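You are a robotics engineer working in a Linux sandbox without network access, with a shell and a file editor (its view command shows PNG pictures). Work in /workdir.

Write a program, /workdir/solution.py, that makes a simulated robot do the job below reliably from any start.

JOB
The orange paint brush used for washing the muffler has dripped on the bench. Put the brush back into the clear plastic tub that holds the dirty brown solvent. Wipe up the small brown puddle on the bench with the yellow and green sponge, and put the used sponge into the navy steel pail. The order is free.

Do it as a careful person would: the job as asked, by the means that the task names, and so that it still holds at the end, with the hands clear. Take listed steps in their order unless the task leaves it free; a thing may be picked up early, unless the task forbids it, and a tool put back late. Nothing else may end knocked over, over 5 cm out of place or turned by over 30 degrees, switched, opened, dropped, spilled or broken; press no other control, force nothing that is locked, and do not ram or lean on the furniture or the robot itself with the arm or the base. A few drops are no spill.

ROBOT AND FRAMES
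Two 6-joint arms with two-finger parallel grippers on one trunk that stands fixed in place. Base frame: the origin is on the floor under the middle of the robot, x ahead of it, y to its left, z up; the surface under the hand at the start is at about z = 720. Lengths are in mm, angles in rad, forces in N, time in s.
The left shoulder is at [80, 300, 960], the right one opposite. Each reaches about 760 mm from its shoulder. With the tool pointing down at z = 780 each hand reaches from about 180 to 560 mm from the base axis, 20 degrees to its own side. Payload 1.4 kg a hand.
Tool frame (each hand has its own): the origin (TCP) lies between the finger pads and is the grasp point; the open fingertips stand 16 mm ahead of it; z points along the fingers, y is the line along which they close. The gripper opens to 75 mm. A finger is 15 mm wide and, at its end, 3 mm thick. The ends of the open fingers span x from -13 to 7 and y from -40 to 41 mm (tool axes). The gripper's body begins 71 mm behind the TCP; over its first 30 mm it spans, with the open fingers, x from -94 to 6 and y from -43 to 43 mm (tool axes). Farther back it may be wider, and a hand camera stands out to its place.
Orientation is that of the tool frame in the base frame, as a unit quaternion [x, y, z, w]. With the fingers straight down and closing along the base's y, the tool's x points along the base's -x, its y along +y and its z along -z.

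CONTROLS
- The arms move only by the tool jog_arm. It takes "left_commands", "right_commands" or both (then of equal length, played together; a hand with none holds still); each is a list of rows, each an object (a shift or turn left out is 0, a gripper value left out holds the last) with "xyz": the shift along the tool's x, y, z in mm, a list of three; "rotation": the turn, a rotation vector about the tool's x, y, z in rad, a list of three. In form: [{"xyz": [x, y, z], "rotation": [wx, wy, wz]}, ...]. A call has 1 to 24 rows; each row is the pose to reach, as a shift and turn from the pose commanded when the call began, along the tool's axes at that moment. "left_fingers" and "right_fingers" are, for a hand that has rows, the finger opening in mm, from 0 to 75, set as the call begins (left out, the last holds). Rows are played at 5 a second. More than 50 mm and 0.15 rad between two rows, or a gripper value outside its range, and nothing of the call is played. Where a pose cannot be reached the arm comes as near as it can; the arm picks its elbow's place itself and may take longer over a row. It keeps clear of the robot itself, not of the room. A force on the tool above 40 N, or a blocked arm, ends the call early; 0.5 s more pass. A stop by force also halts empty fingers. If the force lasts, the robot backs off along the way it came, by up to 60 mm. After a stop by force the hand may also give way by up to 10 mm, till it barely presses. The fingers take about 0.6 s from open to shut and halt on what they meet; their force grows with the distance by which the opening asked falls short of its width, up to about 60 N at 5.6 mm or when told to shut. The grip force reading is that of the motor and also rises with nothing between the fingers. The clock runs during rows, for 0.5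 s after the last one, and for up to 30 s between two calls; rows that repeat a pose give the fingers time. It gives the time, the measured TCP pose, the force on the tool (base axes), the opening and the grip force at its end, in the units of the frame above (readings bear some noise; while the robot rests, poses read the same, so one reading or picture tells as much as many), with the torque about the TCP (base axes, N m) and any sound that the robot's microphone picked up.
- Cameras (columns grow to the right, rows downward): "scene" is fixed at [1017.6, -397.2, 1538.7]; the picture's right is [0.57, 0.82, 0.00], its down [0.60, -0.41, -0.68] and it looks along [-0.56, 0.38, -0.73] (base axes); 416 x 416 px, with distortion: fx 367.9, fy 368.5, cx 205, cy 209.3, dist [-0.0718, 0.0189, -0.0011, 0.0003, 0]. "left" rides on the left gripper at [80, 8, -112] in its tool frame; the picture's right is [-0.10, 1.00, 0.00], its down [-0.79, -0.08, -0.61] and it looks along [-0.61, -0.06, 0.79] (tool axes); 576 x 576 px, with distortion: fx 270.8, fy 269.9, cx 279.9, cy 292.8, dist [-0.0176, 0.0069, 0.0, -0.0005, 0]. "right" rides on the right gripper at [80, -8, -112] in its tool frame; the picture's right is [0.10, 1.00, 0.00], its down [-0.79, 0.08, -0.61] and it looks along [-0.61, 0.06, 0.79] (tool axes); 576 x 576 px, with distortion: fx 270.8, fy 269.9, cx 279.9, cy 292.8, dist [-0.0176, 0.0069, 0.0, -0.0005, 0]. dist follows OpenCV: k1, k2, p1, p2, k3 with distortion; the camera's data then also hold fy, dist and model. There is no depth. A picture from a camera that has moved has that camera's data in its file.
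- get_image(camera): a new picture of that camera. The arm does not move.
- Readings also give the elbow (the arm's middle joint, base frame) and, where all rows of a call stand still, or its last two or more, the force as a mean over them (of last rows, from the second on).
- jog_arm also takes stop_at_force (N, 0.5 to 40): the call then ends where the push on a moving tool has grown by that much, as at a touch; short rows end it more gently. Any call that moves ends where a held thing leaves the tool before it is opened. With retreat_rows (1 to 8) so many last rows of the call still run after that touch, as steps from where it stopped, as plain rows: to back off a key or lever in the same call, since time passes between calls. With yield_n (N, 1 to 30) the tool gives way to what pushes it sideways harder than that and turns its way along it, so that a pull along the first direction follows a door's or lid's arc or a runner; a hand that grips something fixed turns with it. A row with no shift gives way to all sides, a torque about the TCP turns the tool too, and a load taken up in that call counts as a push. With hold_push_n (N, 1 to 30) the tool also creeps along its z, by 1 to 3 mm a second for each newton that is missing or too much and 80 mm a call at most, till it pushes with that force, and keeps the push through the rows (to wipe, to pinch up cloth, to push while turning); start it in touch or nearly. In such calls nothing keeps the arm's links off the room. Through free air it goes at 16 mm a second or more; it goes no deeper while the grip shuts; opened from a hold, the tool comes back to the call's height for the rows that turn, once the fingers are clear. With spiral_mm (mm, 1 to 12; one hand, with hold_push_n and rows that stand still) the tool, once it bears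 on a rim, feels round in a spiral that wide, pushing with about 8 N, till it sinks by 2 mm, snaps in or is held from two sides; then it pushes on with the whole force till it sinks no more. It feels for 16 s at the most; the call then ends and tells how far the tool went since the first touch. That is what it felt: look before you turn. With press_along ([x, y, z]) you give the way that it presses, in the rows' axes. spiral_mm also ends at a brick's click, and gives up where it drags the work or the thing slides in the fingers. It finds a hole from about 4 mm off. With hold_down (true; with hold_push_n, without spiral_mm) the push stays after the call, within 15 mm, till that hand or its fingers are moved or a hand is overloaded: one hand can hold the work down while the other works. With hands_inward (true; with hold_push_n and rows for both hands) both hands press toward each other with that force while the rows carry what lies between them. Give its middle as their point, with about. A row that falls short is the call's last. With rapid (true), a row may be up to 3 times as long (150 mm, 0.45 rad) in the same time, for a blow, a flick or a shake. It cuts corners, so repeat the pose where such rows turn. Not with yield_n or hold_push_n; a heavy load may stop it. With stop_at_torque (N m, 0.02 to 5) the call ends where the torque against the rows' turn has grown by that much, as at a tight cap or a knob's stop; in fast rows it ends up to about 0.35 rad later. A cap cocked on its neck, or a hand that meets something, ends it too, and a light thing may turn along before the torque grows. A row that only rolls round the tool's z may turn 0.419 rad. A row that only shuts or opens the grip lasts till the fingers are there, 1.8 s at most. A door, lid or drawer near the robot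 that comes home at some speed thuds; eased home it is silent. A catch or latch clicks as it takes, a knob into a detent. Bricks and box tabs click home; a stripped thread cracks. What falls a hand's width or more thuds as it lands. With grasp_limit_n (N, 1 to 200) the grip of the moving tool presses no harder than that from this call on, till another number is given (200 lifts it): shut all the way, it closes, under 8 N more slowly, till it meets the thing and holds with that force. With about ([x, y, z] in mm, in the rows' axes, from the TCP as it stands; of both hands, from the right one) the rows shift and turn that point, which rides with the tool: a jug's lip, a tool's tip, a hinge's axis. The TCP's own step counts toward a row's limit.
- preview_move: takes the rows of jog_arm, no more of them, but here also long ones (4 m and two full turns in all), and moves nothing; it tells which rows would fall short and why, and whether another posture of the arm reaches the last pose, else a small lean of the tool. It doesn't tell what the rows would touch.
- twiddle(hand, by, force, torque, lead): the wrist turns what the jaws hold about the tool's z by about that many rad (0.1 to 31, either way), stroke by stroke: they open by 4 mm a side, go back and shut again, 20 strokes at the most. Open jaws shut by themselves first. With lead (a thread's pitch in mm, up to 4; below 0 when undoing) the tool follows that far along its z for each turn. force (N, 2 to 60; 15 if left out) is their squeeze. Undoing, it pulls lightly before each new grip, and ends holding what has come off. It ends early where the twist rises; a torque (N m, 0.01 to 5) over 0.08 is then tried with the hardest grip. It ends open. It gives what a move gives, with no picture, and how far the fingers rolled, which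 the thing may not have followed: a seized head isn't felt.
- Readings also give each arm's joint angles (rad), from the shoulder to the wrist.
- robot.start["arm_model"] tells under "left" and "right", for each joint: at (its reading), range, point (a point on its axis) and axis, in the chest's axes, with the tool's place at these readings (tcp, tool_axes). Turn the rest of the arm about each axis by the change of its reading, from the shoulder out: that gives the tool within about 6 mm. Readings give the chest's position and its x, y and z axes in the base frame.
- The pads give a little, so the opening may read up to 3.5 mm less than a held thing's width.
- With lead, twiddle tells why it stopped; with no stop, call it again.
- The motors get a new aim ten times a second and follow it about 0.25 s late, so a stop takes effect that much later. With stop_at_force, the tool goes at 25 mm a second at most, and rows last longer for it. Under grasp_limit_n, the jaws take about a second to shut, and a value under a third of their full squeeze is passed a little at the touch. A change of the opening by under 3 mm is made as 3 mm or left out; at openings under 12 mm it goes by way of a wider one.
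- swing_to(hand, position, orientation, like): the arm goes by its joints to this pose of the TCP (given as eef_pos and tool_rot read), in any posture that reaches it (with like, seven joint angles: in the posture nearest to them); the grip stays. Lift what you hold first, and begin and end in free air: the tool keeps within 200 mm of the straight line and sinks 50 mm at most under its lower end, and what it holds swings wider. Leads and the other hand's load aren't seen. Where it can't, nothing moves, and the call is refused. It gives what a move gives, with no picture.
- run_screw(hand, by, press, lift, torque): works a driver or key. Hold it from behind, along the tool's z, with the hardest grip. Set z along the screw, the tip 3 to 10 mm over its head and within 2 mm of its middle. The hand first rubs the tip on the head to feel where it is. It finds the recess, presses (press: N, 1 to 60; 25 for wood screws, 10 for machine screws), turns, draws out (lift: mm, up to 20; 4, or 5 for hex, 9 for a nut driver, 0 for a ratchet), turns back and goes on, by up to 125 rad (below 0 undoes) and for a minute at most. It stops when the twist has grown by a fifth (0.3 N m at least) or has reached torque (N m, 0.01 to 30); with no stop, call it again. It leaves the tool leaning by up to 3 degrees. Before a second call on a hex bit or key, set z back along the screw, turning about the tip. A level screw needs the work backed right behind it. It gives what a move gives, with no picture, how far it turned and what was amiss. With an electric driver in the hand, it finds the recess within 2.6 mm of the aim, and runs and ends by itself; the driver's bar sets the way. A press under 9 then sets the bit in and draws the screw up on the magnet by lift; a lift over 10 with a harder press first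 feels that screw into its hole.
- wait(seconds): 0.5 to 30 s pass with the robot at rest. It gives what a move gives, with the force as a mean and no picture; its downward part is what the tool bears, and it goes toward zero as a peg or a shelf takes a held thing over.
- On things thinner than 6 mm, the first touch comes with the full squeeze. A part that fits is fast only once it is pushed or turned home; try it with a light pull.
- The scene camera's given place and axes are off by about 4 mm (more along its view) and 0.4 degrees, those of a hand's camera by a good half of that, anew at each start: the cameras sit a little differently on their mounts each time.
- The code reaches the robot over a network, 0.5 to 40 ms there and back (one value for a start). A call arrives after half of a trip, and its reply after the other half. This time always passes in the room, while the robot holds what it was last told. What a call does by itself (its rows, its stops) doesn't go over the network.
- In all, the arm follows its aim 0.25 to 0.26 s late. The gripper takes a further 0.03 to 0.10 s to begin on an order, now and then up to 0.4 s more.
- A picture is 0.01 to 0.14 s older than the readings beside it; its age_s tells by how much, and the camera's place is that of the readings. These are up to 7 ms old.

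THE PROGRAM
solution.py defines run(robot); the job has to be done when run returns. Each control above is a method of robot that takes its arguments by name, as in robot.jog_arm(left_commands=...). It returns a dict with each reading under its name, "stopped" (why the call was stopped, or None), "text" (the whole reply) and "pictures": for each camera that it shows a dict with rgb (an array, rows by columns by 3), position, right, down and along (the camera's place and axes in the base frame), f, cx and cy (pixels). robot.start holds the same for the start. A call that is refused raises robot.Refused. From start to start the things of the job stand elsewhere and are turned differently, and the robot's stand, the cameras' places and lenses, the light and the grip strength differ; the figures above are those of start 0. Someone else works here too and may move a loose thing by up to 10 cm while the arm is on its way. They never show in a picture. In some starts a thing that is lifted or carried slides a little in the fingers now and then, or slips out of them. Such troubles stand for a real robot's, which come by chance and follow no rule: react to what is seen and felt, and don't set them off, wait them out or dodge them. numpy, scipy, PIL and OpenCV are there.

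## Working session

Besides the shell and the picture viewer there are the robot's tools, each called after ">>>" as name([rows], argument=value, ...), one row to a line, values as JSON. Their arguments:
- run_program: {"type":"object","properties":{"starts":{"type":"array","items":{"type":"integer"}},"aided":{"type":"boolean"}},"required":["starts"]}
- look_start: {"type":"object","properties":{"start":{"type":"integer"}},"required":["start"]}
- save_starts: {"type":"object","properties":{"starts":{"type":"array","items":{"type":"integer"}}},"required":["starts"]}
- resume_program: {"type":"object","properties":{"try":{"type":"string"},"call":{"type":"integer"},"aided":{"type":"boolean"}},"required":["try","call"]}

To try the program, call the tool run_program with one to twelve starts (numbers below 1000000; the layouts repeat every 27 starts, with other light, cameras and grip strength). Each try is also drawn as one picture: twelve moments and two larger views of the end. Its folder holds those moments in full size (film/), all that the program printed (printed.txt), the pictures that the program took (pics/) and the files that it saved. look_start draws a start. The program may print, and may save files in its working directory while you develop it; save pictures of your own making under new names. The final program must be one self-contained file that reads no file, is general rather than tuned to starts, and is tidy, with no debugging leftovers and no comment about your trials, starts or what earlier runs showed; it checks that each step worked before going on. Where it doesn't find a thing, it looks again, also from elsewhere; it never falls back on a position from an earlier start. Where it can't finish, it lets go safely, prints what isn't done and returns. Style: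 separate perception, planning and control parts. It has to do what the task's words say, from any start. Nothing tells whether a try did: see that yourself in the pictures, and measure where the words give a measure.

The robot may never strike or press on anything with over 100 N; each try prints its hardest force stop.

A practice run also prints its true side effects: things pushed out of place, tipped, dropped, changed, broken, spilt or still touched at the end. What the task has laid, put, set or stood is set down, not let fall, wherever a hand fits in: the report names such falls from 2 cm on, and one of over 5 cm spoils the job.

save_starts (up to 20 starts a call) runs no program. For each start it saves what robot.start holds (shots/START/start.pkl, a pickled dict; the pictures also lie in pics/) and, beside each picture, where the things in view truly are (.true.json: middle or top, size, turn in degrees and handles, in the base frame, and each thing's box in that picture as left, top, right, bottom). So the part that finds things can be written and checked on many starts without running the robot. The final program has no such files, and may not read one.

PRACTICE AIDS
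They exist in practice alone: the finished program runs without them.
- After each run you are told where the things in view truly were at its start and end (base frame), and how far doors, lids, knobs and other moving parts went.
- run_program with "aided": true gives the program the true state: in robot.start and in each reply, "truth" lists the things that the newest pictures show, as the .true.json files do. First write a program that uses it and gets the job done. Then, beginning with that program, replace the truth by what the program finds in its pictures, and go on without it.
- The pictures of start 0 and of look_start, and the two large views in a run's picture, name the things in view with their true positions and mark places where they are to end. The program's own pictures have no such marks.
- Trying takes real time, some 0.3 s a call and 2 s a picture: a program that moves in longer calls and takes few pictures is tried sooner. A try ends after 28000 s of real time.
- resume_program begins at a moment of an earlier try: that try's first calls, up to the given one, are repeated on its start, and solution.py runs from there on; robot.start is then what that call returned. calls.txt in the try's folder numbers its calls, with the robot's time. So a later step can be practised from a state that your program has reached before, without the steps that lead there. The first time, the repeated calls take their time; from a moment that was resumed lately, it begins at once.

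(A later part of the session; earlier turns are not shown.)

View /workdir/v/a.png

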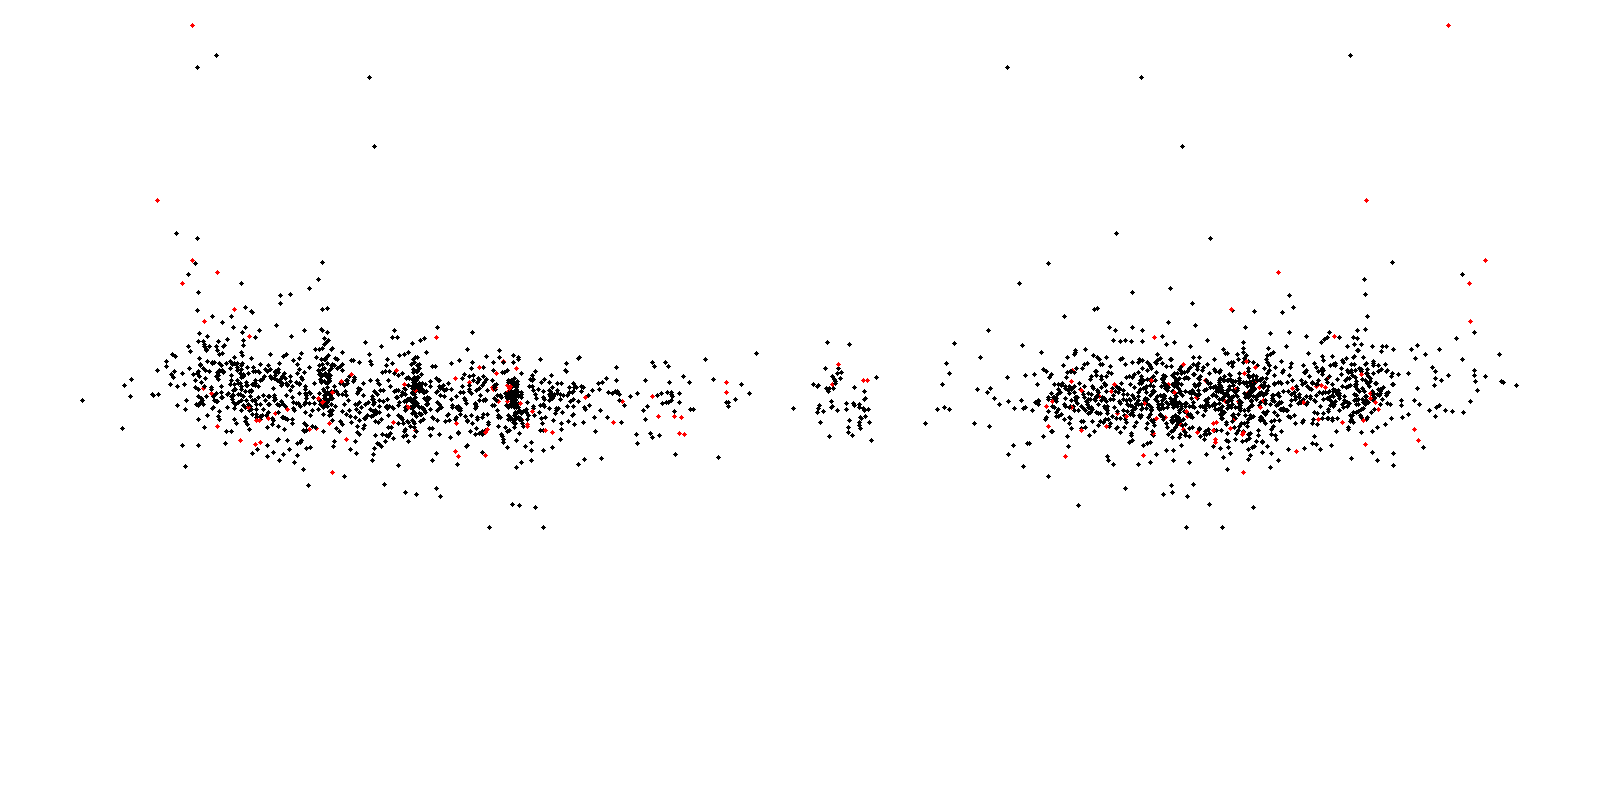

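```bash
cd /workdir && wc -l src/*.py && cat src/a_geometry.py src/e_tasks.py
```

```text
   172 src/a_geometry.py
   252 src/b_camera.py
   425 src/c_things.py
   203 src/d_shapes.py
   456 src/e_tasks.py
   216 src/f_control.py
   233 src/g_skills.py
   209 src/h_job.py
  2166 total
"""Put the brush into the solvent tub, wipe up the puddle, put the sponge into the pail.

Lengths are in mm and angles in rad. Poses are 4 x 4 matrices in the base frame.
The parts are: geometry, perception, planning, control and the job itself.
"""
import contextlib
import copy
import functools
import heapq
import itertools
import math

import cv2
import numpy as np
from scipy.spatial import ConvexHull
from scipy.spatial.transform import Rotation

# ======================================================================================
# Geometry: poses, the arm's kinematics and the sizes of the things
# ======================================================================================

BENCH = 720.0
HANDS = ("left", "right")
SIDE = {"left": 1.0, "right": -1.0}
UP, LEVEL = np.array([0.0, 0.0, 1.0]), np.array([1.0, 1.0, 0.0])

UPPER_ARM, FOREARM, WRIST_LINK, ELBOW_KINK = 264.0, 252.2, 73.9, 0.24
WRIST_TO_TCP = np.array([44.0, 0.0, 166.5])
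JOINT_LOW = np.array([-1.4, -1.0, 0.30, -1.536, -1.536, -2.059])
JOINT_HIGH = np.array([1.4, 2.059, 2.90, 1.536, 1.536, 2.059])
FINGERTIP = 16.0
FULL_OPENING = 75.0

SPONGE_SIZE = np.array([90.0, 60.0, 32.0])
BRUSH_SIZE = np.array([187.0, 28.0, 12.0])
TUB_SIZE = np.array([169.0, 106.0, 58.0])
SOLVENT_LEVEL = 14.0
PAIL_RADIUS, PAIL_HEIGHT, PAIL_FLOOR = 95.0, 150.0, 4.0
RIM_BEAD, RIM_OVERHANG = 3.2, 8.0


def turn(axis, angle):
    """The rotation matrix about the axis "x", "y" or "z"."""
    c, s = math.cos(angle), math.sin(angle)
    if axis == "x":
        return np.array([[1, 0, 0], [0, c, -s], [0, s, c]])
    if axis == "y":
        return np.array([[c, 0, s], [0, 1, 0], [-s, 0, c]])
    return np.array([[c, -s, 0], [s, c, 0], [0, 0, 1]])


def pose(position=(0, 0, 0), axes=None):
    result = np.eye(4)
    result[:3, 3] = position
    if axes is not None:
        result[:3, :3] = axes
    return result


def flat_pose(x, y, yaw, z=BENCH):
    return pose((x, y, z), turn("z", yaw))


def yaw_of(frame):
    return math.atan2(frame[1, 0], frame[0, 0])


def inverse(frame):
    return pose(-frame[:3, :3].T @ frame[:3, 3], frame[:3, :3].T)


def apply(frame, points):
    return np.asarray(points, float) @ frame[:3, :3].T + frame[:3, 3]


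def shifted(frame, shift):
    return pose(frame[:3, 3] + shift, frame[:3, :3])


def twist(vector):
    """The pose for a shift and a rotation vector."""
    return pose(vector[:3], Rotation.from_rotvec(vector[3:]).as_matrix())


def difference(a, b):
    """The shift and rotation vector that lead from pose a to pose b, in the axes of a."""
    step = inverse(a) @ b
    return np.r_[step[:3, 3], cv2.Rodrigues(step[:3, :3])[0].ravel()]


def between(a, b, share):
    return a @ twist(difference(a, b) * share)


def wrap(angle, period=2 * math.pi):
    return (angle + period / 2) % period - period / 2


def downward(yaw=0.0, lean=0.0, side_lean=0.0):
    """Tool axes with the fingers down, the hand camera facing along yaw, leaning forward."""
    return turn("z", yaw) @ turn("x", side_lean) @ turn("y", math.pi - lean)


def arm_base(hand):
    return np.array([60.0, 300.0 * SIDE[hand], 960.0])


def opposite(hand):
    return HANDS[1 - HANDS.index(hand)]


def nearer_hand(point):
    return "left" if point[1] > 0 else "right"


def bearing(hand, point):
    base = arm_base(hand)
    return math.atan2(point[1] - base[1], point[0] - base[0])


def arm_chain(hand, joints):
    """The shoulder, elbow, forearm end, wrist centre, wrist motor and the tool's pose."""
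    yaw, lift, elbow, pitch, swing, roll = joints
    plane = turn("z", yaw)
    angles = np.array([lift, lift + elbow - ELBOW_KINK, lift + elbow + pitch])
    links = np.c_[np.sin(angles), np.zeros(3), np.cos(angles)] * [[UPPER_ARM], [FOREARM], [WRIST_LINK]]
    places = arm_base(hand) + np.cumsum(np.vstack([[20.0, 0, 0], links]), axis=0) @ plane.T
    wrist = plane @ turn("y", angles[2])
    axes = wrist @ turn("x", -swing) @ turn("z", roll)
    return np.vstack([places, places[3] - 68.0 * wrist[:, 0]]), pose(places[3] + axes @ WRIST_TO_TCP, axes)


def tool_pose(hand, joints):
    return arm_chain(hand, joints)[1]


def solve_joints(hand, tool):
    """The joint angles for a tool pose, and how far the pose lies beyond the straight arm."""
    wrist = tool[:3, 3] - tool[:3, :3] @ WRIST_TO_TCP - arm_base(hand)
    yaw = math.atan2(wrist[1], wrist[0])
    axes = turn("z", -yaw) @ tool[:3, :3]
    swing = math.asin(min(1.0, max(-1.0, axes[1, 2])))
    slope = math.atan2(axes[0, 2], axes[2, 2]) % (2 * math.pi)
    out = math.hypot(wrist[0], wrist[1]) - 20.0 - WRIST_LINK * math.sin(slope)
    up = wrist[2] - WRIST_LINK * math.cos(slope)
    cosine = (out * out + up * up - UPPER_ARM ** 2 - FOREARM ** 2) / (2 * UPPER_ARM * FOREARM)
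    bend = math.acos(min(1.0, max(-1.0, cosine)))
    lift = math.atan2(out, up) - math.atan2(FOREARM * math.sin(bend), UPPER_ARM + FOREARM * math.cos(bend))
    rest = (turn("y", slope) @ turn("x", -swing)).T @ axes
    joints = np.array([yaw, lift, bend + ELBOW_KINK, slope - lift - bend - ELBOW_KINK, swing, yaw_of(rest)])
    return joints, math.hypot(out, up) - UPPER_ARM - FOREARM


def reach(hand, tool, margin=0.07, spare=7.0):
    """The joint angles for a tool pose, or None unless it lies well within the arm's range."""
    joints, beyond = solve_joints(hand, tool)
    if beyond > -spare or np.any(joints < JOINT_LOW + margin) or np.any(joints > JOINT_HIGH - margin):
        return None
    return joints


def box_corners(low, high):
    return np.array(list(itertools.product(*zip(low, high))), float)


def finger_corners(side, opening):
    """The corners of one wedge-shaped finger in the tool's axes: four at its tip, four at its root."""
    tip = [(x, side * (opening / 2 + y), FINGERTIP) for x in (-13.0, 7.0) for y in (0.0, 3.0)]
    root = [(x, side * (opening / 2 + y), -62.0) for x in (-90.0, 7.0) for y in (0.0, 28.0)]
    return np.array(tip + root)


# ======================================================================================
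# Planning: grasps, places to lay things, wiping strokes and moves of the pail
# ======================================================================================

PAD = np.array([-3.0, 0.0, FINGERTIP])
STRAIGHT_DOWN = 32.0
BRUSH_NECK = -11.0
OPENING = {"brush": 50.0, "sponge": FULL_OPENING}
TUB_OPENING, HOOK_OPENING, DRAG_OPENING = 42.0, 30.0, 24.0
GENTLE_FALL, MOST_FALL = 18.0, 42.0
HARD_GRASP = 5.0


class Scene:
    """What is known of the bench. Things that are away are held or put away; lost ones must be found anew."""

    def __init__(self):
        self.things, self.puddle, self.bench, self.pail_home = {}, None, None, None
        self.away, self.lost = set(), set(MODELS)

    def note(self, found):
        """Takes a sighting in, unless a better one is at hand. Returns whether it is believed."""
        name = found.model.name
        if name in self.lost:
            self.things[name] = found
            if found.firm:
                self.lost.discard(name)
            return True
        last = self.things[name]
        agrees = found.model is last.model and found.apart(last) < 12.0 + 2 * found.error
        if found.error < max(last.error + 1.0, 3.5) if agrees else found.firm:
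            self.things[name] = found
        return agrees or found.firm

    def imagine(self, model, frame):
        """The scene as it would be with one thing elsewhere."""
        other = copy.copy(self)
        other.things = {**self.things, model.name: Sighting(model, frame)}
        return other

    def obstacles(self, without=None, hollow=None):
        shapes = [CHEST]
        for name, thing in self.things.items():
            if name == without:
                continue
            if name == "pail":
                shapes.append(Drum(thing.frame, hollow == name))
            elif name == "tub":
                shapes.append(Basin(thing.frame) if hollow == name else
                              Block(shifted(thing.frame, UP * TUB_SIZE[2] / 2), TUB_SIZE + (4.0, 4.0, 0.0)))
            else:
                shapes.append(Block(thing.frame, thing.size))
        return shapes


def first(candidates):
    return next(iter(candidates), None)


def cost_of(move):
    return math.inf if move is None else move.cost


def heading(yaw):
    return np.array([math.cos(yaw), math.sin(yaw), 0.0])


def leaning_out(hand, point, lean, roll=0.0):
    """Tool axes that lean away from the hand's shoulder."""
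    return turn("z", bearing(hand, point)) @ turn("y", -lean) @ downward(roll)


def tips_at(point, axes):
    """The tool pose with the middle of the fingertips at a point."""
    return pose(np.asarray(point, float) - axes @ PAD, axes)


def held_as(thing, tool):
    """The thing in the tool's axes, once the fingers have centred it."""
    frame = inverse(tool) @ thing.frame
    across = np.array([0.0, math.copysign(1.0, frame[1, 1]), 0.0])
    along = frame[:3, 0] * (1, 0, 1) / math.hypot(frame[0, 0], frame[2, 0])
    axes = np.column_stack([along, across, np.cross(along, across)])
    return Sighting(thing.model, pose(frame[:3, 3] * (1, 0, 1), axes))


def parking_pose(hand):
    return pose((320.0, 340.0 * SIDE[hand], 925.0), downward(0.0, 0.15))


def survey_poses(hand):
    side = SIDE[hand]
    for x, y, z, yaw, lean in ((400, 190, 930, -1.0, 0.1), (440, 60, 950, 0.5, 0.25), (380, 60, 930, -0.3, 0.1),
                               (330, 330, 930, 0.4, 0.3), (500, 260, 940, 0.0, 0.6), (300, 90, 920, -1.2, 0.0)):
        place = (x, y * side, z)
        tool = pose(place, downward(yaw * side, lean))
        if reach(hand, tool) is None:
            tool = pose(place, leaning_out(hand, place, max(lean, 0.25), yaw * side - bearing(hand, place)))
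        yield tool


def overlook(shape, point, scene, roll=0.0, distance=270.0):
    """A pose from which the hand's camera has a free view of a point."""
    for lean, extra in itertools.product(np.radians(range(0, 61, 10)), (0.0, 40.0, 80.0)):
        axes = leaning_out(shape.hand, point, lean, roll)
        sight = axes @ ((-0.05, 0.0, 1.0) if len(shape.load) else (-0.24, 0.0, 0.97))
        tool = pose(point - sight * (distance + extra) - axes @ (80.0, 0.0, -112.0), axes)
        if shape.room(tool, scene.obstacles() + [Floor()]) > 30.0:
            return tool
    return None


def hover(shape, tool, height, obstacles):
    """A pose that high over another, drawn back toward the shoulder as far as reach and room require."""
    back = -heading(bearing(shape.hand, tool[:3, 3]))
    poses = (shifted(tool, UP * height * share + back * way) for share in (1.0, 0.7) for way in (0, 15, 30, 50, 75))
    return first(above for above in poses if shape.room(above, obstacles, spare=4.0) > 8.0)


def can_set_down(shape, tool, obstacles, margin, height=STRAIGHT_DOWN):
    """Whether the hand can come straight down to a pose."""
    return all(shape.room(shifted(tool, UP * rise), obstacles, spare) > margin
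               for rise, spare in ((0.0, 7.0), (height, 3.0), (height / 2, 3.0)))


class Move:
    """A hand's pose at work, reached straight down from rise above it, and the path that it follows from there."""

    def __init__(self, hand, tool, opening, rise=STRAIGHT_DOWN, path=(), cost=0.0, held=None):
        self.hand, self.tool, self.opening, self.rise = hand, tool, opening, rise
        self.path, self.cost, self.held = list(path), cost, held

    def carried(self, motion):
        """The same move on a thing that has made this motion."""
        other = copy.copy(self)
        other.tool, other.path = motion @ self.tool, [motion @ tool for tool in self.path]
        return other


def grasps(hand, thing, scene, offsets, depth, leans, flips=(0.0, math.pi)):
    """Feasible grasps, the easiest first. offsets maps places along the thing, seen from the camera, to costs."""
    options = sorted((abs(lean - leans[0]) / 10 + abs(side) / 3 + cost, flip, offset, lean, side)
                     for flip in flips for offset, cost in offsets(flip).items()
                     for lean in leans for side in (0, -6, 6, -12, 12))
    opening = OPENING[thing.model.name]
    shape = HandShape(hand, opening)
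    obstacles = scene.obstacles(thing.model.name, hollow="tub" if thing.model.name == "brush" else None)
    for cost, flip, offset, lean, side in options:
        point = (offset, 0.0, thing.size[2] / 2 - depth + abs(side) * 0.3)
        tool = thing.frame @ tips_at(point, downward(flip, math.radians(lean), math.radians(side)))
        if can_set_down(shape, tool, obstacles, 6.0):
            yield Move(hand, tool, opening, cost=cost, held=held_as(thing, tool))


def brush_grasps(hand, brush, scene, flips=(0.0, math.pi)):
    return grasps(hand, brush, scene, lambda flip: {BRUSH_NECK - 3.0 * math.cos(flip): 0.0, 35.0: 3.0, -45.0: 5.0},
                  BRUSH_SIZE[2] - 1.0, [0, *range(-20, 0, 5), *range(5, 55, 5)], flips)


def wiping_grasps(hand, sponge, scene):
    end = sponge.size[0] / 2 - 21.0
    return grasps(hand, sponge, scene, lambda flip: {0.0: 0.0, -end / 2: 1.2, end / 2: 1.2, -end: 3.0, end: 3.0},
                  21.0, [0, *range(-20, 0, 5), *range(5, 50, 5)])


def sponge_hardness(sponge, scene):
    """The cost of the easiest grasp of the sponge by either hand."""
    return min(cost_of(first(wiping_grasps(hand, sponge, scene))) for hand in HANDS)


def pail_grasps(hand, sponge, scene):
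    """Shallow grasps that leave the sponge under the gripper's body, so that it reaches far into the pail."""
    end = sponge.size[0] / 2 - 22.0

    def offsets(flip):
        return {-end * math.cos(flip): 0.0, -end * math.cos(flip) / 2: 0.7, 0.0: 2.0}

    return grasps(hand, sponge, scene, offsets, 17.0, [0, -10, -5, 5, 10, 15, 20, 25, 30])


def plan_tub(hand, held, scene):
    """The move that leans the brush in the tub, bristles in the solvent and handle on the rim."""
    shape, tub, rise = HandShape(hand, TUB_OPENING), scene.things["tub"], TUB_SIZE[2] + 20.0
    obstacles = scene.obstacles("brush", hollow="tub")
    for askew, roll in itertools.product(np.radians([0, -10, 10, -18, 18]), (0, -10, 10, -20, 20)):
        tip = np.array([64.0 - 12.0 * abs(askew), 62.0 * math.tan(askew), 4.0 + abs(roll) * 0.2])
        slope = math.atan2(TUB_SIZE[2] - tip[2], (tip[0] + TUB_SIZE[0] / 2 - 4.0) / math.cos(askew))
        axes = turn("z", askew) @ turn("y", slope) @ turn("x", math.radians(roll))
        brush = pose(tip - axes @ (BRUSH_SIZE * (0.5, 0.0, -0.5)), axes)
        tools = [tub.frame @ pose(axes=turn("z", end)) @ brush @ inverse(held.frame) for end in (0.0, math.pi)]
        for tool in sorted(tools, key=lambda tool: abs(solve_joints(hand, tool)[0][5])):
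            if can_set_down(shape, tool, obstacles, 6.0, rise):
                return Move(hand, tool, TUB_OPENING, rise)
    return None


def brush_for_tub(hand, brush, scene):
    """A grasp from which the brush can go into the tub; its handle then lies before the hand's camera."""
    def roomy(move):
        return move is not None and all(reach(hand, shifted(move.tool, UP * rise), 0.2, 20.0) is not None
                                        for rise in (0.0, move.rise))

    options = list(itertools.takewhile(lambda grasp: grasp.cost <= 4.0, brush_grasps(hand, brush, scene, flips=(0.0,))))
    return first(grasp for fit in (roomy, bool) for grasp in options if fit(plan_tub(hand, grasp.held, scene)))


def brush_grasp(hand, scene):
    """A grasp by which that hand can put the brush into the tub, or else the easiest of either hand."""
    brush = scene.things["brush"]
    easiest = (first(brush_grasps(each, brush, scene)) for each in HANDS)
    return brush_for_tub(hand, brush, scene) or min(easiest, key=cost_of)


def resting_places(model, scene, others=()):
    """Free places between the hands, the handiest first."""
    outline = box_balls(-model.size / 2, model.size / 2, 30.0)
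    outline = outline[outline[:, 2] < -1.0]
    obstacles = scene.obstacles(model.name) + list(others)
    puddle = np.zeros((0, 2)) if scene.puddle is None else scene.puddle[::7]
    places = []
    for x, y, yaw in itertools.product(range(300, 541, 20), range(-120, 121, 30), range(0, 360, 15)):
        frame = flat_pose(x, y, math.radians(yaw), model.rest)
        balls = moved(frame, outline)
        edge, room = scene.bench.margin(balls).min(), clearance(balls, obstacles)
        if edge < 8.0 or room < 15.0:
            continue
        wet = np.min(rectangle_distance((puddle - (x, y)) @ frame[:2, :2], model.size[:2] / 2), initial=99.0)
        far = max(np.linalg.norm(arm_base(hand)[:2] - (x, y)) for hand in HANDS)
        places.append((max(far, 450.0) + 2 * max(45.0 - edge, 0) + max(70.0 - room, 0) + 400.0 * (wet < 6.0)
                       + max(25.0 - wet, 0), frame))
    return [frame for _, frame in sorted(places, key=lambda place: place[0])]


def plan_resting(hand, held, scene, serves, others=()):
    """The tool pose that lays a held thing where serves(frame) holds, or None."""
    shape = HandShape(hand, OPENING[held.model.name], held)
    obstacles = scene.obstacles(held.model.name)
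    within_reach = (frame for frame in resting_places(held.model, scene, others)
                    if can_set_down(shape, frame @ inverse(held.frame), obstacles, 12.0))
    frame = first(frame for frame in itertools.islice(within_reach, 150) if serves(frame))
    return None if frame is None else frame @ inverse(held.frame)


def drag_move(hand, sponge, way, obstacles):
    """Both fingertips on the sponge's top, so far back that friction on the bench does not tip it over."""
    shape, along = HandShape(hand, DRAG_OPENING), way / np.linalg.norm(way)
    top = sponge.place + UP * sponge.size[2] / 2

    def inside(points):
        return -rectangle_distance(apply(inverse(sponge.frame), points)[:, :2], sponge.size[:2] / 2).max()

    def pressing(point, turned, lean):
        axes = downward(bearing(hand, top) + math.radians(turned), math.radians(lean))
        return pose(point - axes @ (-11.0, 0.0, FINGERTIP), axes)

    def free(tool):
        return can_set_down(shape, shifted(tool, -UP * 6.0), obstacles, 6.0)

    for lean, back, turned in itertools.product(range(10, 70, 5), (20.0, 14.0, 26.0), (0, 10, -10, 20, -20)):
        start = pressing(top - along * back, turned, lean)
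        tips = apply(start, [(-11.0, side * (DRAG_OPENING / 2 + 2.0), FINGERTIP) for side in (1, -1)])
        if inside(tips) < 6.0 or inside([top + along * (1.3 * sponge.size[2] - back)]) < 4.0 or not free(start):
            continue
        for last_lean in (*range(10, lean, 5), lean):
            end = pressing(top - along * back + way, turned, last_lean)
            if all(free(between(start, end, share)) for share in (1.0, 0.7, 0.35)):
                return Move(hand, start, DRAG_OPENING, path=[end])
    return None


def plan_drag(sponge, scene):
    """The move that draws the sponge to where it is easier to grasp."""
    outline = box_balls(-sponge.size / 2, sponge.size / 2, 20.0)
    obstacles = scene.obstacles("sponge")
    snug = min(14.0, clearance(moved(sponge.frame, outline), obstacles) - 2.0)
    options = []
    for hand, swerve, length in itertools.product(HANDS, np.radians(range(-60, 61, 15)), (50.0, 65.0, 85.0, 110.0)):
        way = -length * heading(bearing(hand, sponge.place) + swerve)
        path = [moved(shifted(sponge.frame, way * share), outline) for share in (0.3, 0.65, 1.0)]
        if min(clearance(balls, obstacles) for balls in path) < snug or scene.bench.margin(path[-1]).min() < 15.0:
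            continue
        after = scene.imagine(sponge.model, shifted(sponge.frame, way))
        hardness = min(9.0, sponge_hardness(after.things["sponge"], after))
        far = np.linalg.norm((sponge.place + way - arm_base(hand))[:2])
        options.append((hardness + abs(swerve) + far / 100 + length / 100, hand, way))
    moves = (drag_move(hand, sponge, way, obstacles) for _, hand, way in sorted(options, key=lambda option: option[0]))
    return first(filter(None, moves))


class WipingPlan:
    """Strokes that lead a held sponge over as much of the puddle as there is room for."""

    LANES, SPOTS = np.arange(-72.0, 73.0, 6.0), np.arange(-80.0, 81.0, 8.0)
    MARGIN, SOFTNESS, SHORTEST = 11.0, 7.0, 5

    def __init__(self, hand, held, scene, puddle):
        self.hand, self.held, self.middle = hand, held, puddle.mean(axis=0)
        self.shape, self.obstacles = HandShape(hand, 45.0, held), scene.obstacles("sponge", hollow="tub")
        self.shape.load[:, 3] = -self.SOFTNESS
        self.rooms, self.strokes = {}, []
        left = puddle - self.middle
        while len(left) > 0 and len(self.strokes) < 5:
            stroke, worth = self._best_stroke(left)
            if stroke is None:
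                break
            self.strokes.append(stroke)
            left = left[worth == 0]
        self.left, self.share = left + self.middle, 1.0 - len(left) / len(puddle)

    def is_free(self, stroke, scene):
        obstacles = scene.obstacles("sponge", hollow="tub")
        return all(self.shape.room(between(stroke.tool, stroke.path[0], share), obstacles, 0.0) > 3.0
                   for share in (0.0, 0.5, 1.0))

    def _tool(self, yaw, lane, spot):
        return flat_pose(*self.middle, yaw, self.held.model.rest) @ pose((lane, spot, 0.0)) @ inverse(self.held.frame)

    def _room(self, *place):
        if place not in self.rooms:
            self.rooms[place] = self.shape.room(self._tool(*place), self.obstacles, spare=10.0)
        return self.rooms[place]

    def _worth(self, points, lane, low, high):
        """How surely a stroke wipes each point: not at all close to the sponge's edge, fully well inside it."""
        depth = -rectangle_distance(points - (lane, (low + high) / 2), (self.held.size[0] / 2, (high - low) / 2 + 22.0))
        return np.where(depth > 7.0, np.minimum(0.5 + depth / 50.0, 1.0), 0.0)

    def _best_stroke(self, points):
        options = []
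        for yaw in np.radians(range(0, 360, 15)):
            local = points @ turn("z", yaw)[:2, :2]
            centre, half = (local[:, 1].max() + local[:, 1].min()) / 2, max(np.ptp(local[:, 1]) / 2, 36.0)
            spots = self.SPOTS[np.abs(self.SPOTS - centre) <= half + 16.0]
            twisted = 0.02 * abs(solve_joints(self.hand, self._tool(yaw, 0.0, 0.0))[0][5])
            for lane in self.LANES:
                hope = self._worth(local, lane, -200.0, 200.0).mean() * (1.0 - twisted)
                options.append((hope, twisted, yaw, lane, spots, local, centre, half))
        best, best_worth, most = None, None, 0.02
        for hope, twisted, yaw, lane, spots, local, centre, half in sorted(options, key=lambda option: -option[0]):
            if hope <= most + 0.01:
                break
            runs = itertools.groupby(spots, lambda spot: self._room(yaw, lane, spot) > self.MARGIN)
            run = max((list(run) for free, run in runs if free), key=len, default=[])
            while len(run) > 9 and max(centre - run[0], run[-1] - centre) > half:
                run.pop(0 if centre - run[0] > run[-1] - centre else -1)
            if len(run) >= self.SHORTEST:
                worth = self._worth(local, lane, run[0], run[-1])
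                merit = worth.mean() * (1.0 - twisted) * min(1.0, 0.8 + len(run) / 45)
                stroke = self._stroke(yaw, lane, (run[0], run[-1])) if merit > most else None
                if stroke is not None:
                    best, best_worth, most = stroke, worth, merit
        return best, best_worth

    def _stroke(self, yaw, lane, ends):
        """The stroke from its roomier end; where that is tight, the hand comes down from above the tub's rim."""
        start, end = sorted(ends, key=lambda spot: -self._room(yaw, lane, spot))
        tool = self._tool(yaw, lane, start)
        rise = STRAIGHT_DOWN if self._room(yaw, lane, start) > 24.0 else TUB_SIZE[2] + 14.0
        if not can_set_down(self.shape, tool, self.obstacles, self.MARGIN - 3.0, rise):
            return None
        return Move(self.hand, tool, None, rise, [self._tool(yaw, lane, end)])


def sponge_for_wiping(sponge, scene, puddle):
    """The grasp of either hand that best joins ease with a free run over the puddle, or None."""
    best, least, tried = None, math.inf, set()
    for grasp in heapq.merge(*(wiping_grasps(hand, sponge, scene) for hand in HANDS), key=cost_of):
        if best is not None and grasp.cost > min(least - 0.5, HARD_GRASP):
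            break
        frame = grasp.held.frame
        kind = grasp.hand, round(frame[0, 3] / 15.0), round(frame[2, 0] / frame[0, 0] / 0.17)
        if kind not in tried:
            tried.add(kind)
            cost = grasp.cost + 60.0 * (1.0 - WipingPlan(grasp.hand, grasp.held, scene, puddle).share)
            if cost < least:
                best, least = grasp, cost
    return best


def plan_lowering(hand, held, scene):
    """The move down into the pail; its cost is how far the sponge is then from lying on the pail's floor."""
    pail = scene.things["pail"]
    wall, shape = Drum(pail.frame, hollow=True), HandShape(hand, FULL_OPENING, held)
    obstacles = scene.obstacles("sponge", hollow="pail")
    options = []
    for roll, lean, tip, back in itertools.product(range(-100, 101, 20), range(-5, 26, 5), (0, -8), range(20, 51, 5)):
        axes = leaning_out(hand, pail.place, math.radians(lean), math.radians(roll)) @ turn("y", -math.radians(tip))
        tool = pose(pail.place + UP * 400.0 - axes @ (-back, 0.0, -60.0), axes)
        load = moved(tool, shape.load)
        if np.linalg.norm(load[:, :2] - pail.place[:2], axis=1).max() > PAIL_RADIUS - 11.0:
            continue
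        to_rim = wall.headroom(moved(tool, np.vstack([shape.fingers, shape.body])), 6.0)
        bottom = shifted(tool, -UP * min(to_rim, load[:, 2].min() - BENCH - PAIL_FLOOR))
        fall = (bottom @ held.frame)[2, 3] - held.model.rest - PAIL_FLOOR
        if fall < MOST_FALL and reach(hand, bottom) is not None:
            options.append((fall + abs(roll) / 60 + abs(tip) / 4, fall, bottom))
    axis = np.cross(heading(bearing(hand, pail.place)), UP)
    for _, fall, bottom in sorted(options, key=lambda option: option[0])[:60]:
        rise = BENCH + PAIL_HEIGHT + 22.0 - shape.tips(bottom)[:, 2].min()
        pivot = apply(bottom, (-20.0, 0.0, -10.0))
        for extra in (0.0, 0.12, 0.24, 0.36, 0.5):
            way = [pose(pivot + UP * rise * share) @ twist(np.r_[0, 0, 0, axis * extra * max(share - 0.3, 0) / 0.7])
                   @ shifted(bottom, -pivot) for share in np.linspace(1, 0, 9)]
            if all(reach(hand, tool, spare=5.0) is not None for tool in way) and all(
                    clearance(shape.whole(solve_joints(hand, tool)[0]), obstacles) > 4.5 for tool in way):
                return Move(hand, way[0], FULL_OPENING, 0.0, way[1:], fall)
    return None


def sponge_for_pail(hand, sponge, scene, most_fall):
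    """A grasp from which the sponge can be lowered that near to the pail's floor."""
    options = itertools.islice(pail_grasps(hand, sponge, scene), 4)
    return first(grasp for grasp in options if cost_of(plan_lowering(hand, grasp.held, scene)) <= most_fall)


def plan_pail_move(hand, scene, goal):
    """The move that pushes the pail to a place farther out, or draws it by its rim to a nearer one."""
    pail = scene.things["pail"]
    way = (goal - pail.place) * LEVEL
    pushing = way @ heading(bearing(hand, pail.place)) > 0
    facing = way / np.linalg.norm(way) * (1 if pushing else -1)
    opening, slack = (FULL_OPENING, 16.0) if pushing else (HOOK_OPENING, 10.0)
    shape = HandShape(hand, opening)
    wall, obstacles = Drum(pail.frame, hollow=True), scene.obstacles("pail")
    heights = (75.0, 100.0) if pushing else (PAIL_HEIGHT - 28.0, PAIL_HEIGHT - 16.0)
    leans = range(50, 76, 5) if pushing else range(25, 81, 5)
    for height, lean in itertools.product(heights, leans):
        axes = downward(math.atan2(facing[1], facing[0]), math.radians(lean))
        tool = tips_at(pail.place + UP * height - facing * (PAIL_RADIUS + 25.0 if pushing else 0.0), axes)
        nudge = way / np.linalg.norm(way)
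        touch = first(shifted(tool, nudge * gone) for gone in range(100)
                      if clearance(moved(shifted(tool, nudge * gone), shape.fingers), [wall]) < 0.5)
        start, end = shifted(touch, -nudge * slack), shifted(touch, way + nudge * RIM_OVERHANG * pushing)
        rise = STRAIGHT_DOWN if pushing else PAIL_HEIGHT - height + 20.0
        if can_set_down(shape, start, obstacles + [wall], 2.0, rise) and all(
                can_set_down(shape, between(start, end, share), obstacles, 10.0, rise) for share in (0.5, 1.0)):
            return Move(hand, start, opening, rise, [end])
    return None


def pail_places(hand, scene):
    """Places nearer to the hand's shoulder to which the pail can be drawn."""
    pail, base = scene.things["pail"], arm_base(hand)
    obstacles = scene.obstacles("pail")
    ring = np.column_stack([Pail.RING * PAIL_RADIUS + UP * 15.0, np.zeros(len(Pail.RING))])
    snug = min(20.0, clearance(moved(pail.frame, ring), obstacles) - 2.0)
    for swerve, distance in itertools.product((0, -5, -10, -16, 5), (490.0, 470.0, 510.0, 450.0)):
        place = base + distance * heading(bearing(hand, pail.place) + SIDE[hand] * -math.radians(swerve))
        place[2] = BENCH
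        path = [moved(pose(pail.place + (place - pail.place) * share), ring) for share in (0.25, 0.5, 0.75, 1.0)]
        if (np.linalg.norm(place - pail.place) > 15.0 and scene.bench.margin(path[-1]).min() > 15.0
                and min(clearance(balls, obstacles) for balls in path) > snug
                and plan_pail_move(hand, scene, place) is not None):
            yield place
```

```bash
cd /workdir && cat src/f_control.py
```

```text
# ======================================================================================
# Control: the arms and the cameras
# ======================================================================================

class Setback(Exception):
    """A step has not worked out. The job then looks again and makes a new plan."""


class Impasse(Exception):
    """A step cannot be done, and trying again would not help."""


def read_tool(reading, hand):
    return pose(reading[hand + "_eef_pos"], Rotation.from_quat(reading[hand + "_tool_rot"]).as_matrix())


class Arm:
    """One arm. It is given true poses and turns them into the rows that its motors need."""

    MOST_ROWS = 24
    EMPTY_WIDTH = 6.0

    def __init__(self, robot, hand, calibration):
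        self.robot, self.hand, self.calibration = robot, hand, calibration
        self.reading = robot.start
        self.command = read_tool(self.reading, hand)
        self.opening, self.held = FULL_OPENING, None

    @property
    def pose(self):
        return self.calibration.true_pose(self.hand, read_tool(self.reading, self.hand))

    @property
    def aim(self):
        return self.calibration.true_pose(self.hand, self.command)

    @property
    def joints(self):
        return solve_joints(self.hand, self.aim)[0]

    @property
    def width(self):
        return float(self.reading[self.hand + "_width"])

    @property
    def shape(self):
        return HandShape(self.hand, max(self.width, self.opening), self.held)

    @property
    def load(self):
        """The held thing in the base frame."""
        return Sighting(self.held.model, self.pose @ self.held.frame)

    @property
    def balls(self):
        return self.shape.whole(solve_joints(self.hand, self.pose)[0])

    def play(self, poses, **options):
        """Goes through closely spaced poses."""
        goals = [self.calibration.read_pose(self.hand, tool) for tool in poses]
        for start in range(0, len(goals), self.MOST_ROWS):
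            part = goals[start:start + self.MOST_ROWS]
            steps = [difference(self.command, goal) for goal in part]
            rows = [{"xyz": step[:3].tolist(), "rotation": step[3:].tolist()} for step in steps]
            self.reading = self.robot.jog_arm(**{self.hand + "_commands": rows}, **options)
            stopped = self.reading["stopped"]
            self.command = read_tool(self.reading, self.hand) if stopped else part[-1]
            if stopped or self.held is not None and self.width < self.EMPTY_WIDTH:
                raise Setback(f"the {self.hand} arm stopped: {stopped or 'its fingers are empty'}")

    def slide(self, *goals, step=16.0):
        """Goes in straight lines through the goals."""
        poses, last = [], self.aim
        for goal in goals:
            way = difference(last, goal)
            count = int(max(np.linalg.norm(way[:3]) / step, np.linalg.norm(way[3:]) / (step * 0.004))) + 1
            poses += [between(last, goal, share) for share in np.linspace(0, 1, count + 1)[1:]]
            last = goal
        self.play(poses + [last])

    def nudge(self, shift, step=16.0):
        self.slide(shifted(self.aim, shift), step=step)

    def swing(self, waypoints):
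        """Goes through joint waypoints, more gently with a load."""
        step = 32.0 if self.held is None else 22.0
        chain = [self.joints] + list(waypoints)
        fine = [tool_pose(self.hand, joints) for a, b in zip(chain, chain[1:]) for joints in joint_steps(a, b, 0.006)]
        poses = [self.aim]
        for tool, following in zip(fine, fine[1:]):
            way = difference(poses[-1], following)
            if np.linalg.norm(way[:3]) > step or np.linalg.norm(way[3:]) > step * 0.004:
                poses.append(tool)
        self.play(poses[1:] + [fine[-1]] * 2)

    def miss(self, goal):
        return goal[:3, 3] - self.pose[:3, 3]

    def follow(self, goal, press=0.0):
        """Goes on to a goal, aiming beyond it by as much as the soft joints are trailing."""
        self.slide(shifted(goal, np.clip(self.miss(self.aim), -8.0, 8.0) - UP * press), step=8.0)

    def haul(self, goal, tolerance, step=10.0):
        """Goes level to a goal against friction, and makes up for what that has held the hand back."""
        way = self.miss(goal) * LEVEL
        self.slide(shifted(goal, UP * (self.aim[2, 3] - goal[2, 3])), step=step)
        short = self.miss(goal) @ way / np.linalg.norm(way)
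        if short > 65.0:
            raise Setback(f"something holds the {self.hand} hand back")
        if short > tolerance:
            self.nudge(way * short / np.linalg.norm(way), step)

    def fingers(self, opening, force=200.0):
        self.opening = float(opening)
        self.play([self.aim] * 3, grasp_limit_n=force, **{self.hand + "_fingers": self.opening})

    def open_to(self, opening):
        self.held = None
        if opening != self.opening:
            self.fingers(opening)

    @contextlib.contextmanager
    def lowered(self, goal, press=0.0):
        """Comes straight down to a goal, aiming press beyond it, and goes straight up again whatever happens."""
        top = self.aim[2, 3]
        try:
            self.follow(shifted(goal, UP * 15.0))
            self.follow(goal, press)
            if self.miss(goal)[2] < -12.0:
                raise Setback(f"the {self.hand} hand has met something on its way down")
            yield
        finally:
            self.nudge(UP * (top + SAG - self.aim[2, 3]), step=10.0)


class Lookout:
    """Takes pictures, places them by the calibration and keeps the scene up to date with them."""

    RECENT = 9

    def __init__(self, robot, calibration, arms, scene):
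        self.robot, self.calibration, self.arms, self.scene = robot, calibration, arms, scene
        self.views = []
        for camera in ("scene",) + HANDS:
            self._place(View(camera, robot.start["pictures"][camera]), True)
        for view in self.views:
            self._study(view)

    def look(self, camera):
        view = View(camera, self.robot.get_image(camera=camera)["pictures"][camera])
        self._place(view, camera in HANDS)
        self._study(view)
        return view

    def sights(self, name, hand):
        """Whether a thing now shows to that hand's camera or, if that has a poor view, to the fixed one."""
        found = self.look(hand).found.get(name)
        if found is not None and found.error < 5.0:
            return True
        return name in self.look("scene").found or found is not None

    def drift(self, hand):
        """The level shift from where a hand's last picture puts it to where its motors do."""
        view = [view for view in self.views if view.camera == hand][-1]
        return np.clip((self.arms[hand].pose - self._tool_of(view))[:3, 3], -10.0, 10.0) * LEVEL

    def review(self):
        """Goes over all pictures again with what the calibration has learned since."""
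        self.scene.lost.update(MODELS)
        for view in self.views:
            self._study(view)

    def _tool_of(self, view):
        return view.pose @ inverse(self.calibration.camera_mount(view.camera))

    def _place(self, view, calibrate):
        if view.camera in HANDS:
            tool = view.given @ inverse(self.calibration.mounts[view.camera])
            view.joints = solve_joints(view.camera, tool)[0]
            hide_own_hand(view, tool, self.arms[view.camera].width)
        view.pose = self.calibration.predict(view)
        for hand, arm in self.arms.items():
            if hand != view.camera:
                view.hide_balls(arm.balls)
        if calibrate:
            self.calibration.add(view)
            self.calibration.solve()
        self.views.append(view)
        for old in self.views[:-self.RECENT]:
            old.colours, old.masks = None, {}

    def _study(self, view):
        arm = self.arms.get(view.camera)
        if arm is not None and arm.held is not None:
            self._study_load(view, arm)
        view.found = {}
        things = self.scene.things
        for name in (name for name in MODELS if name not in self.scene.away):
            last, pail = things.get(name), things.get("pail") if name != "pail" else None
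            found = find_on_bench(name, view, last, pail) if last is None or last.on_bench else None
            if found is None and last is not None and arm is not None:
                found = find_near(view, last, ON_BENCH, pail)
            if found is not None and self.scene.note(found):
                view.found[name] = found

    def _study_load(self, view, arm):
        """Sees how the held thing sits in the fingers, then leaves its part of the picture aside."""
        tool = self._tool_of(view)
        load = Sighting(arm.held.model, tool @ arm.held.frame)
        if load.model.name == "brush":
            found = find_near(view, load, IN_HAND)
            if found is not None and found.apart(load) > 10.0:
                load, arm.held = found, Sighting(found.model, inverse(tool) @ found.frame)
        view.hide(load.corners, grow=8)
```

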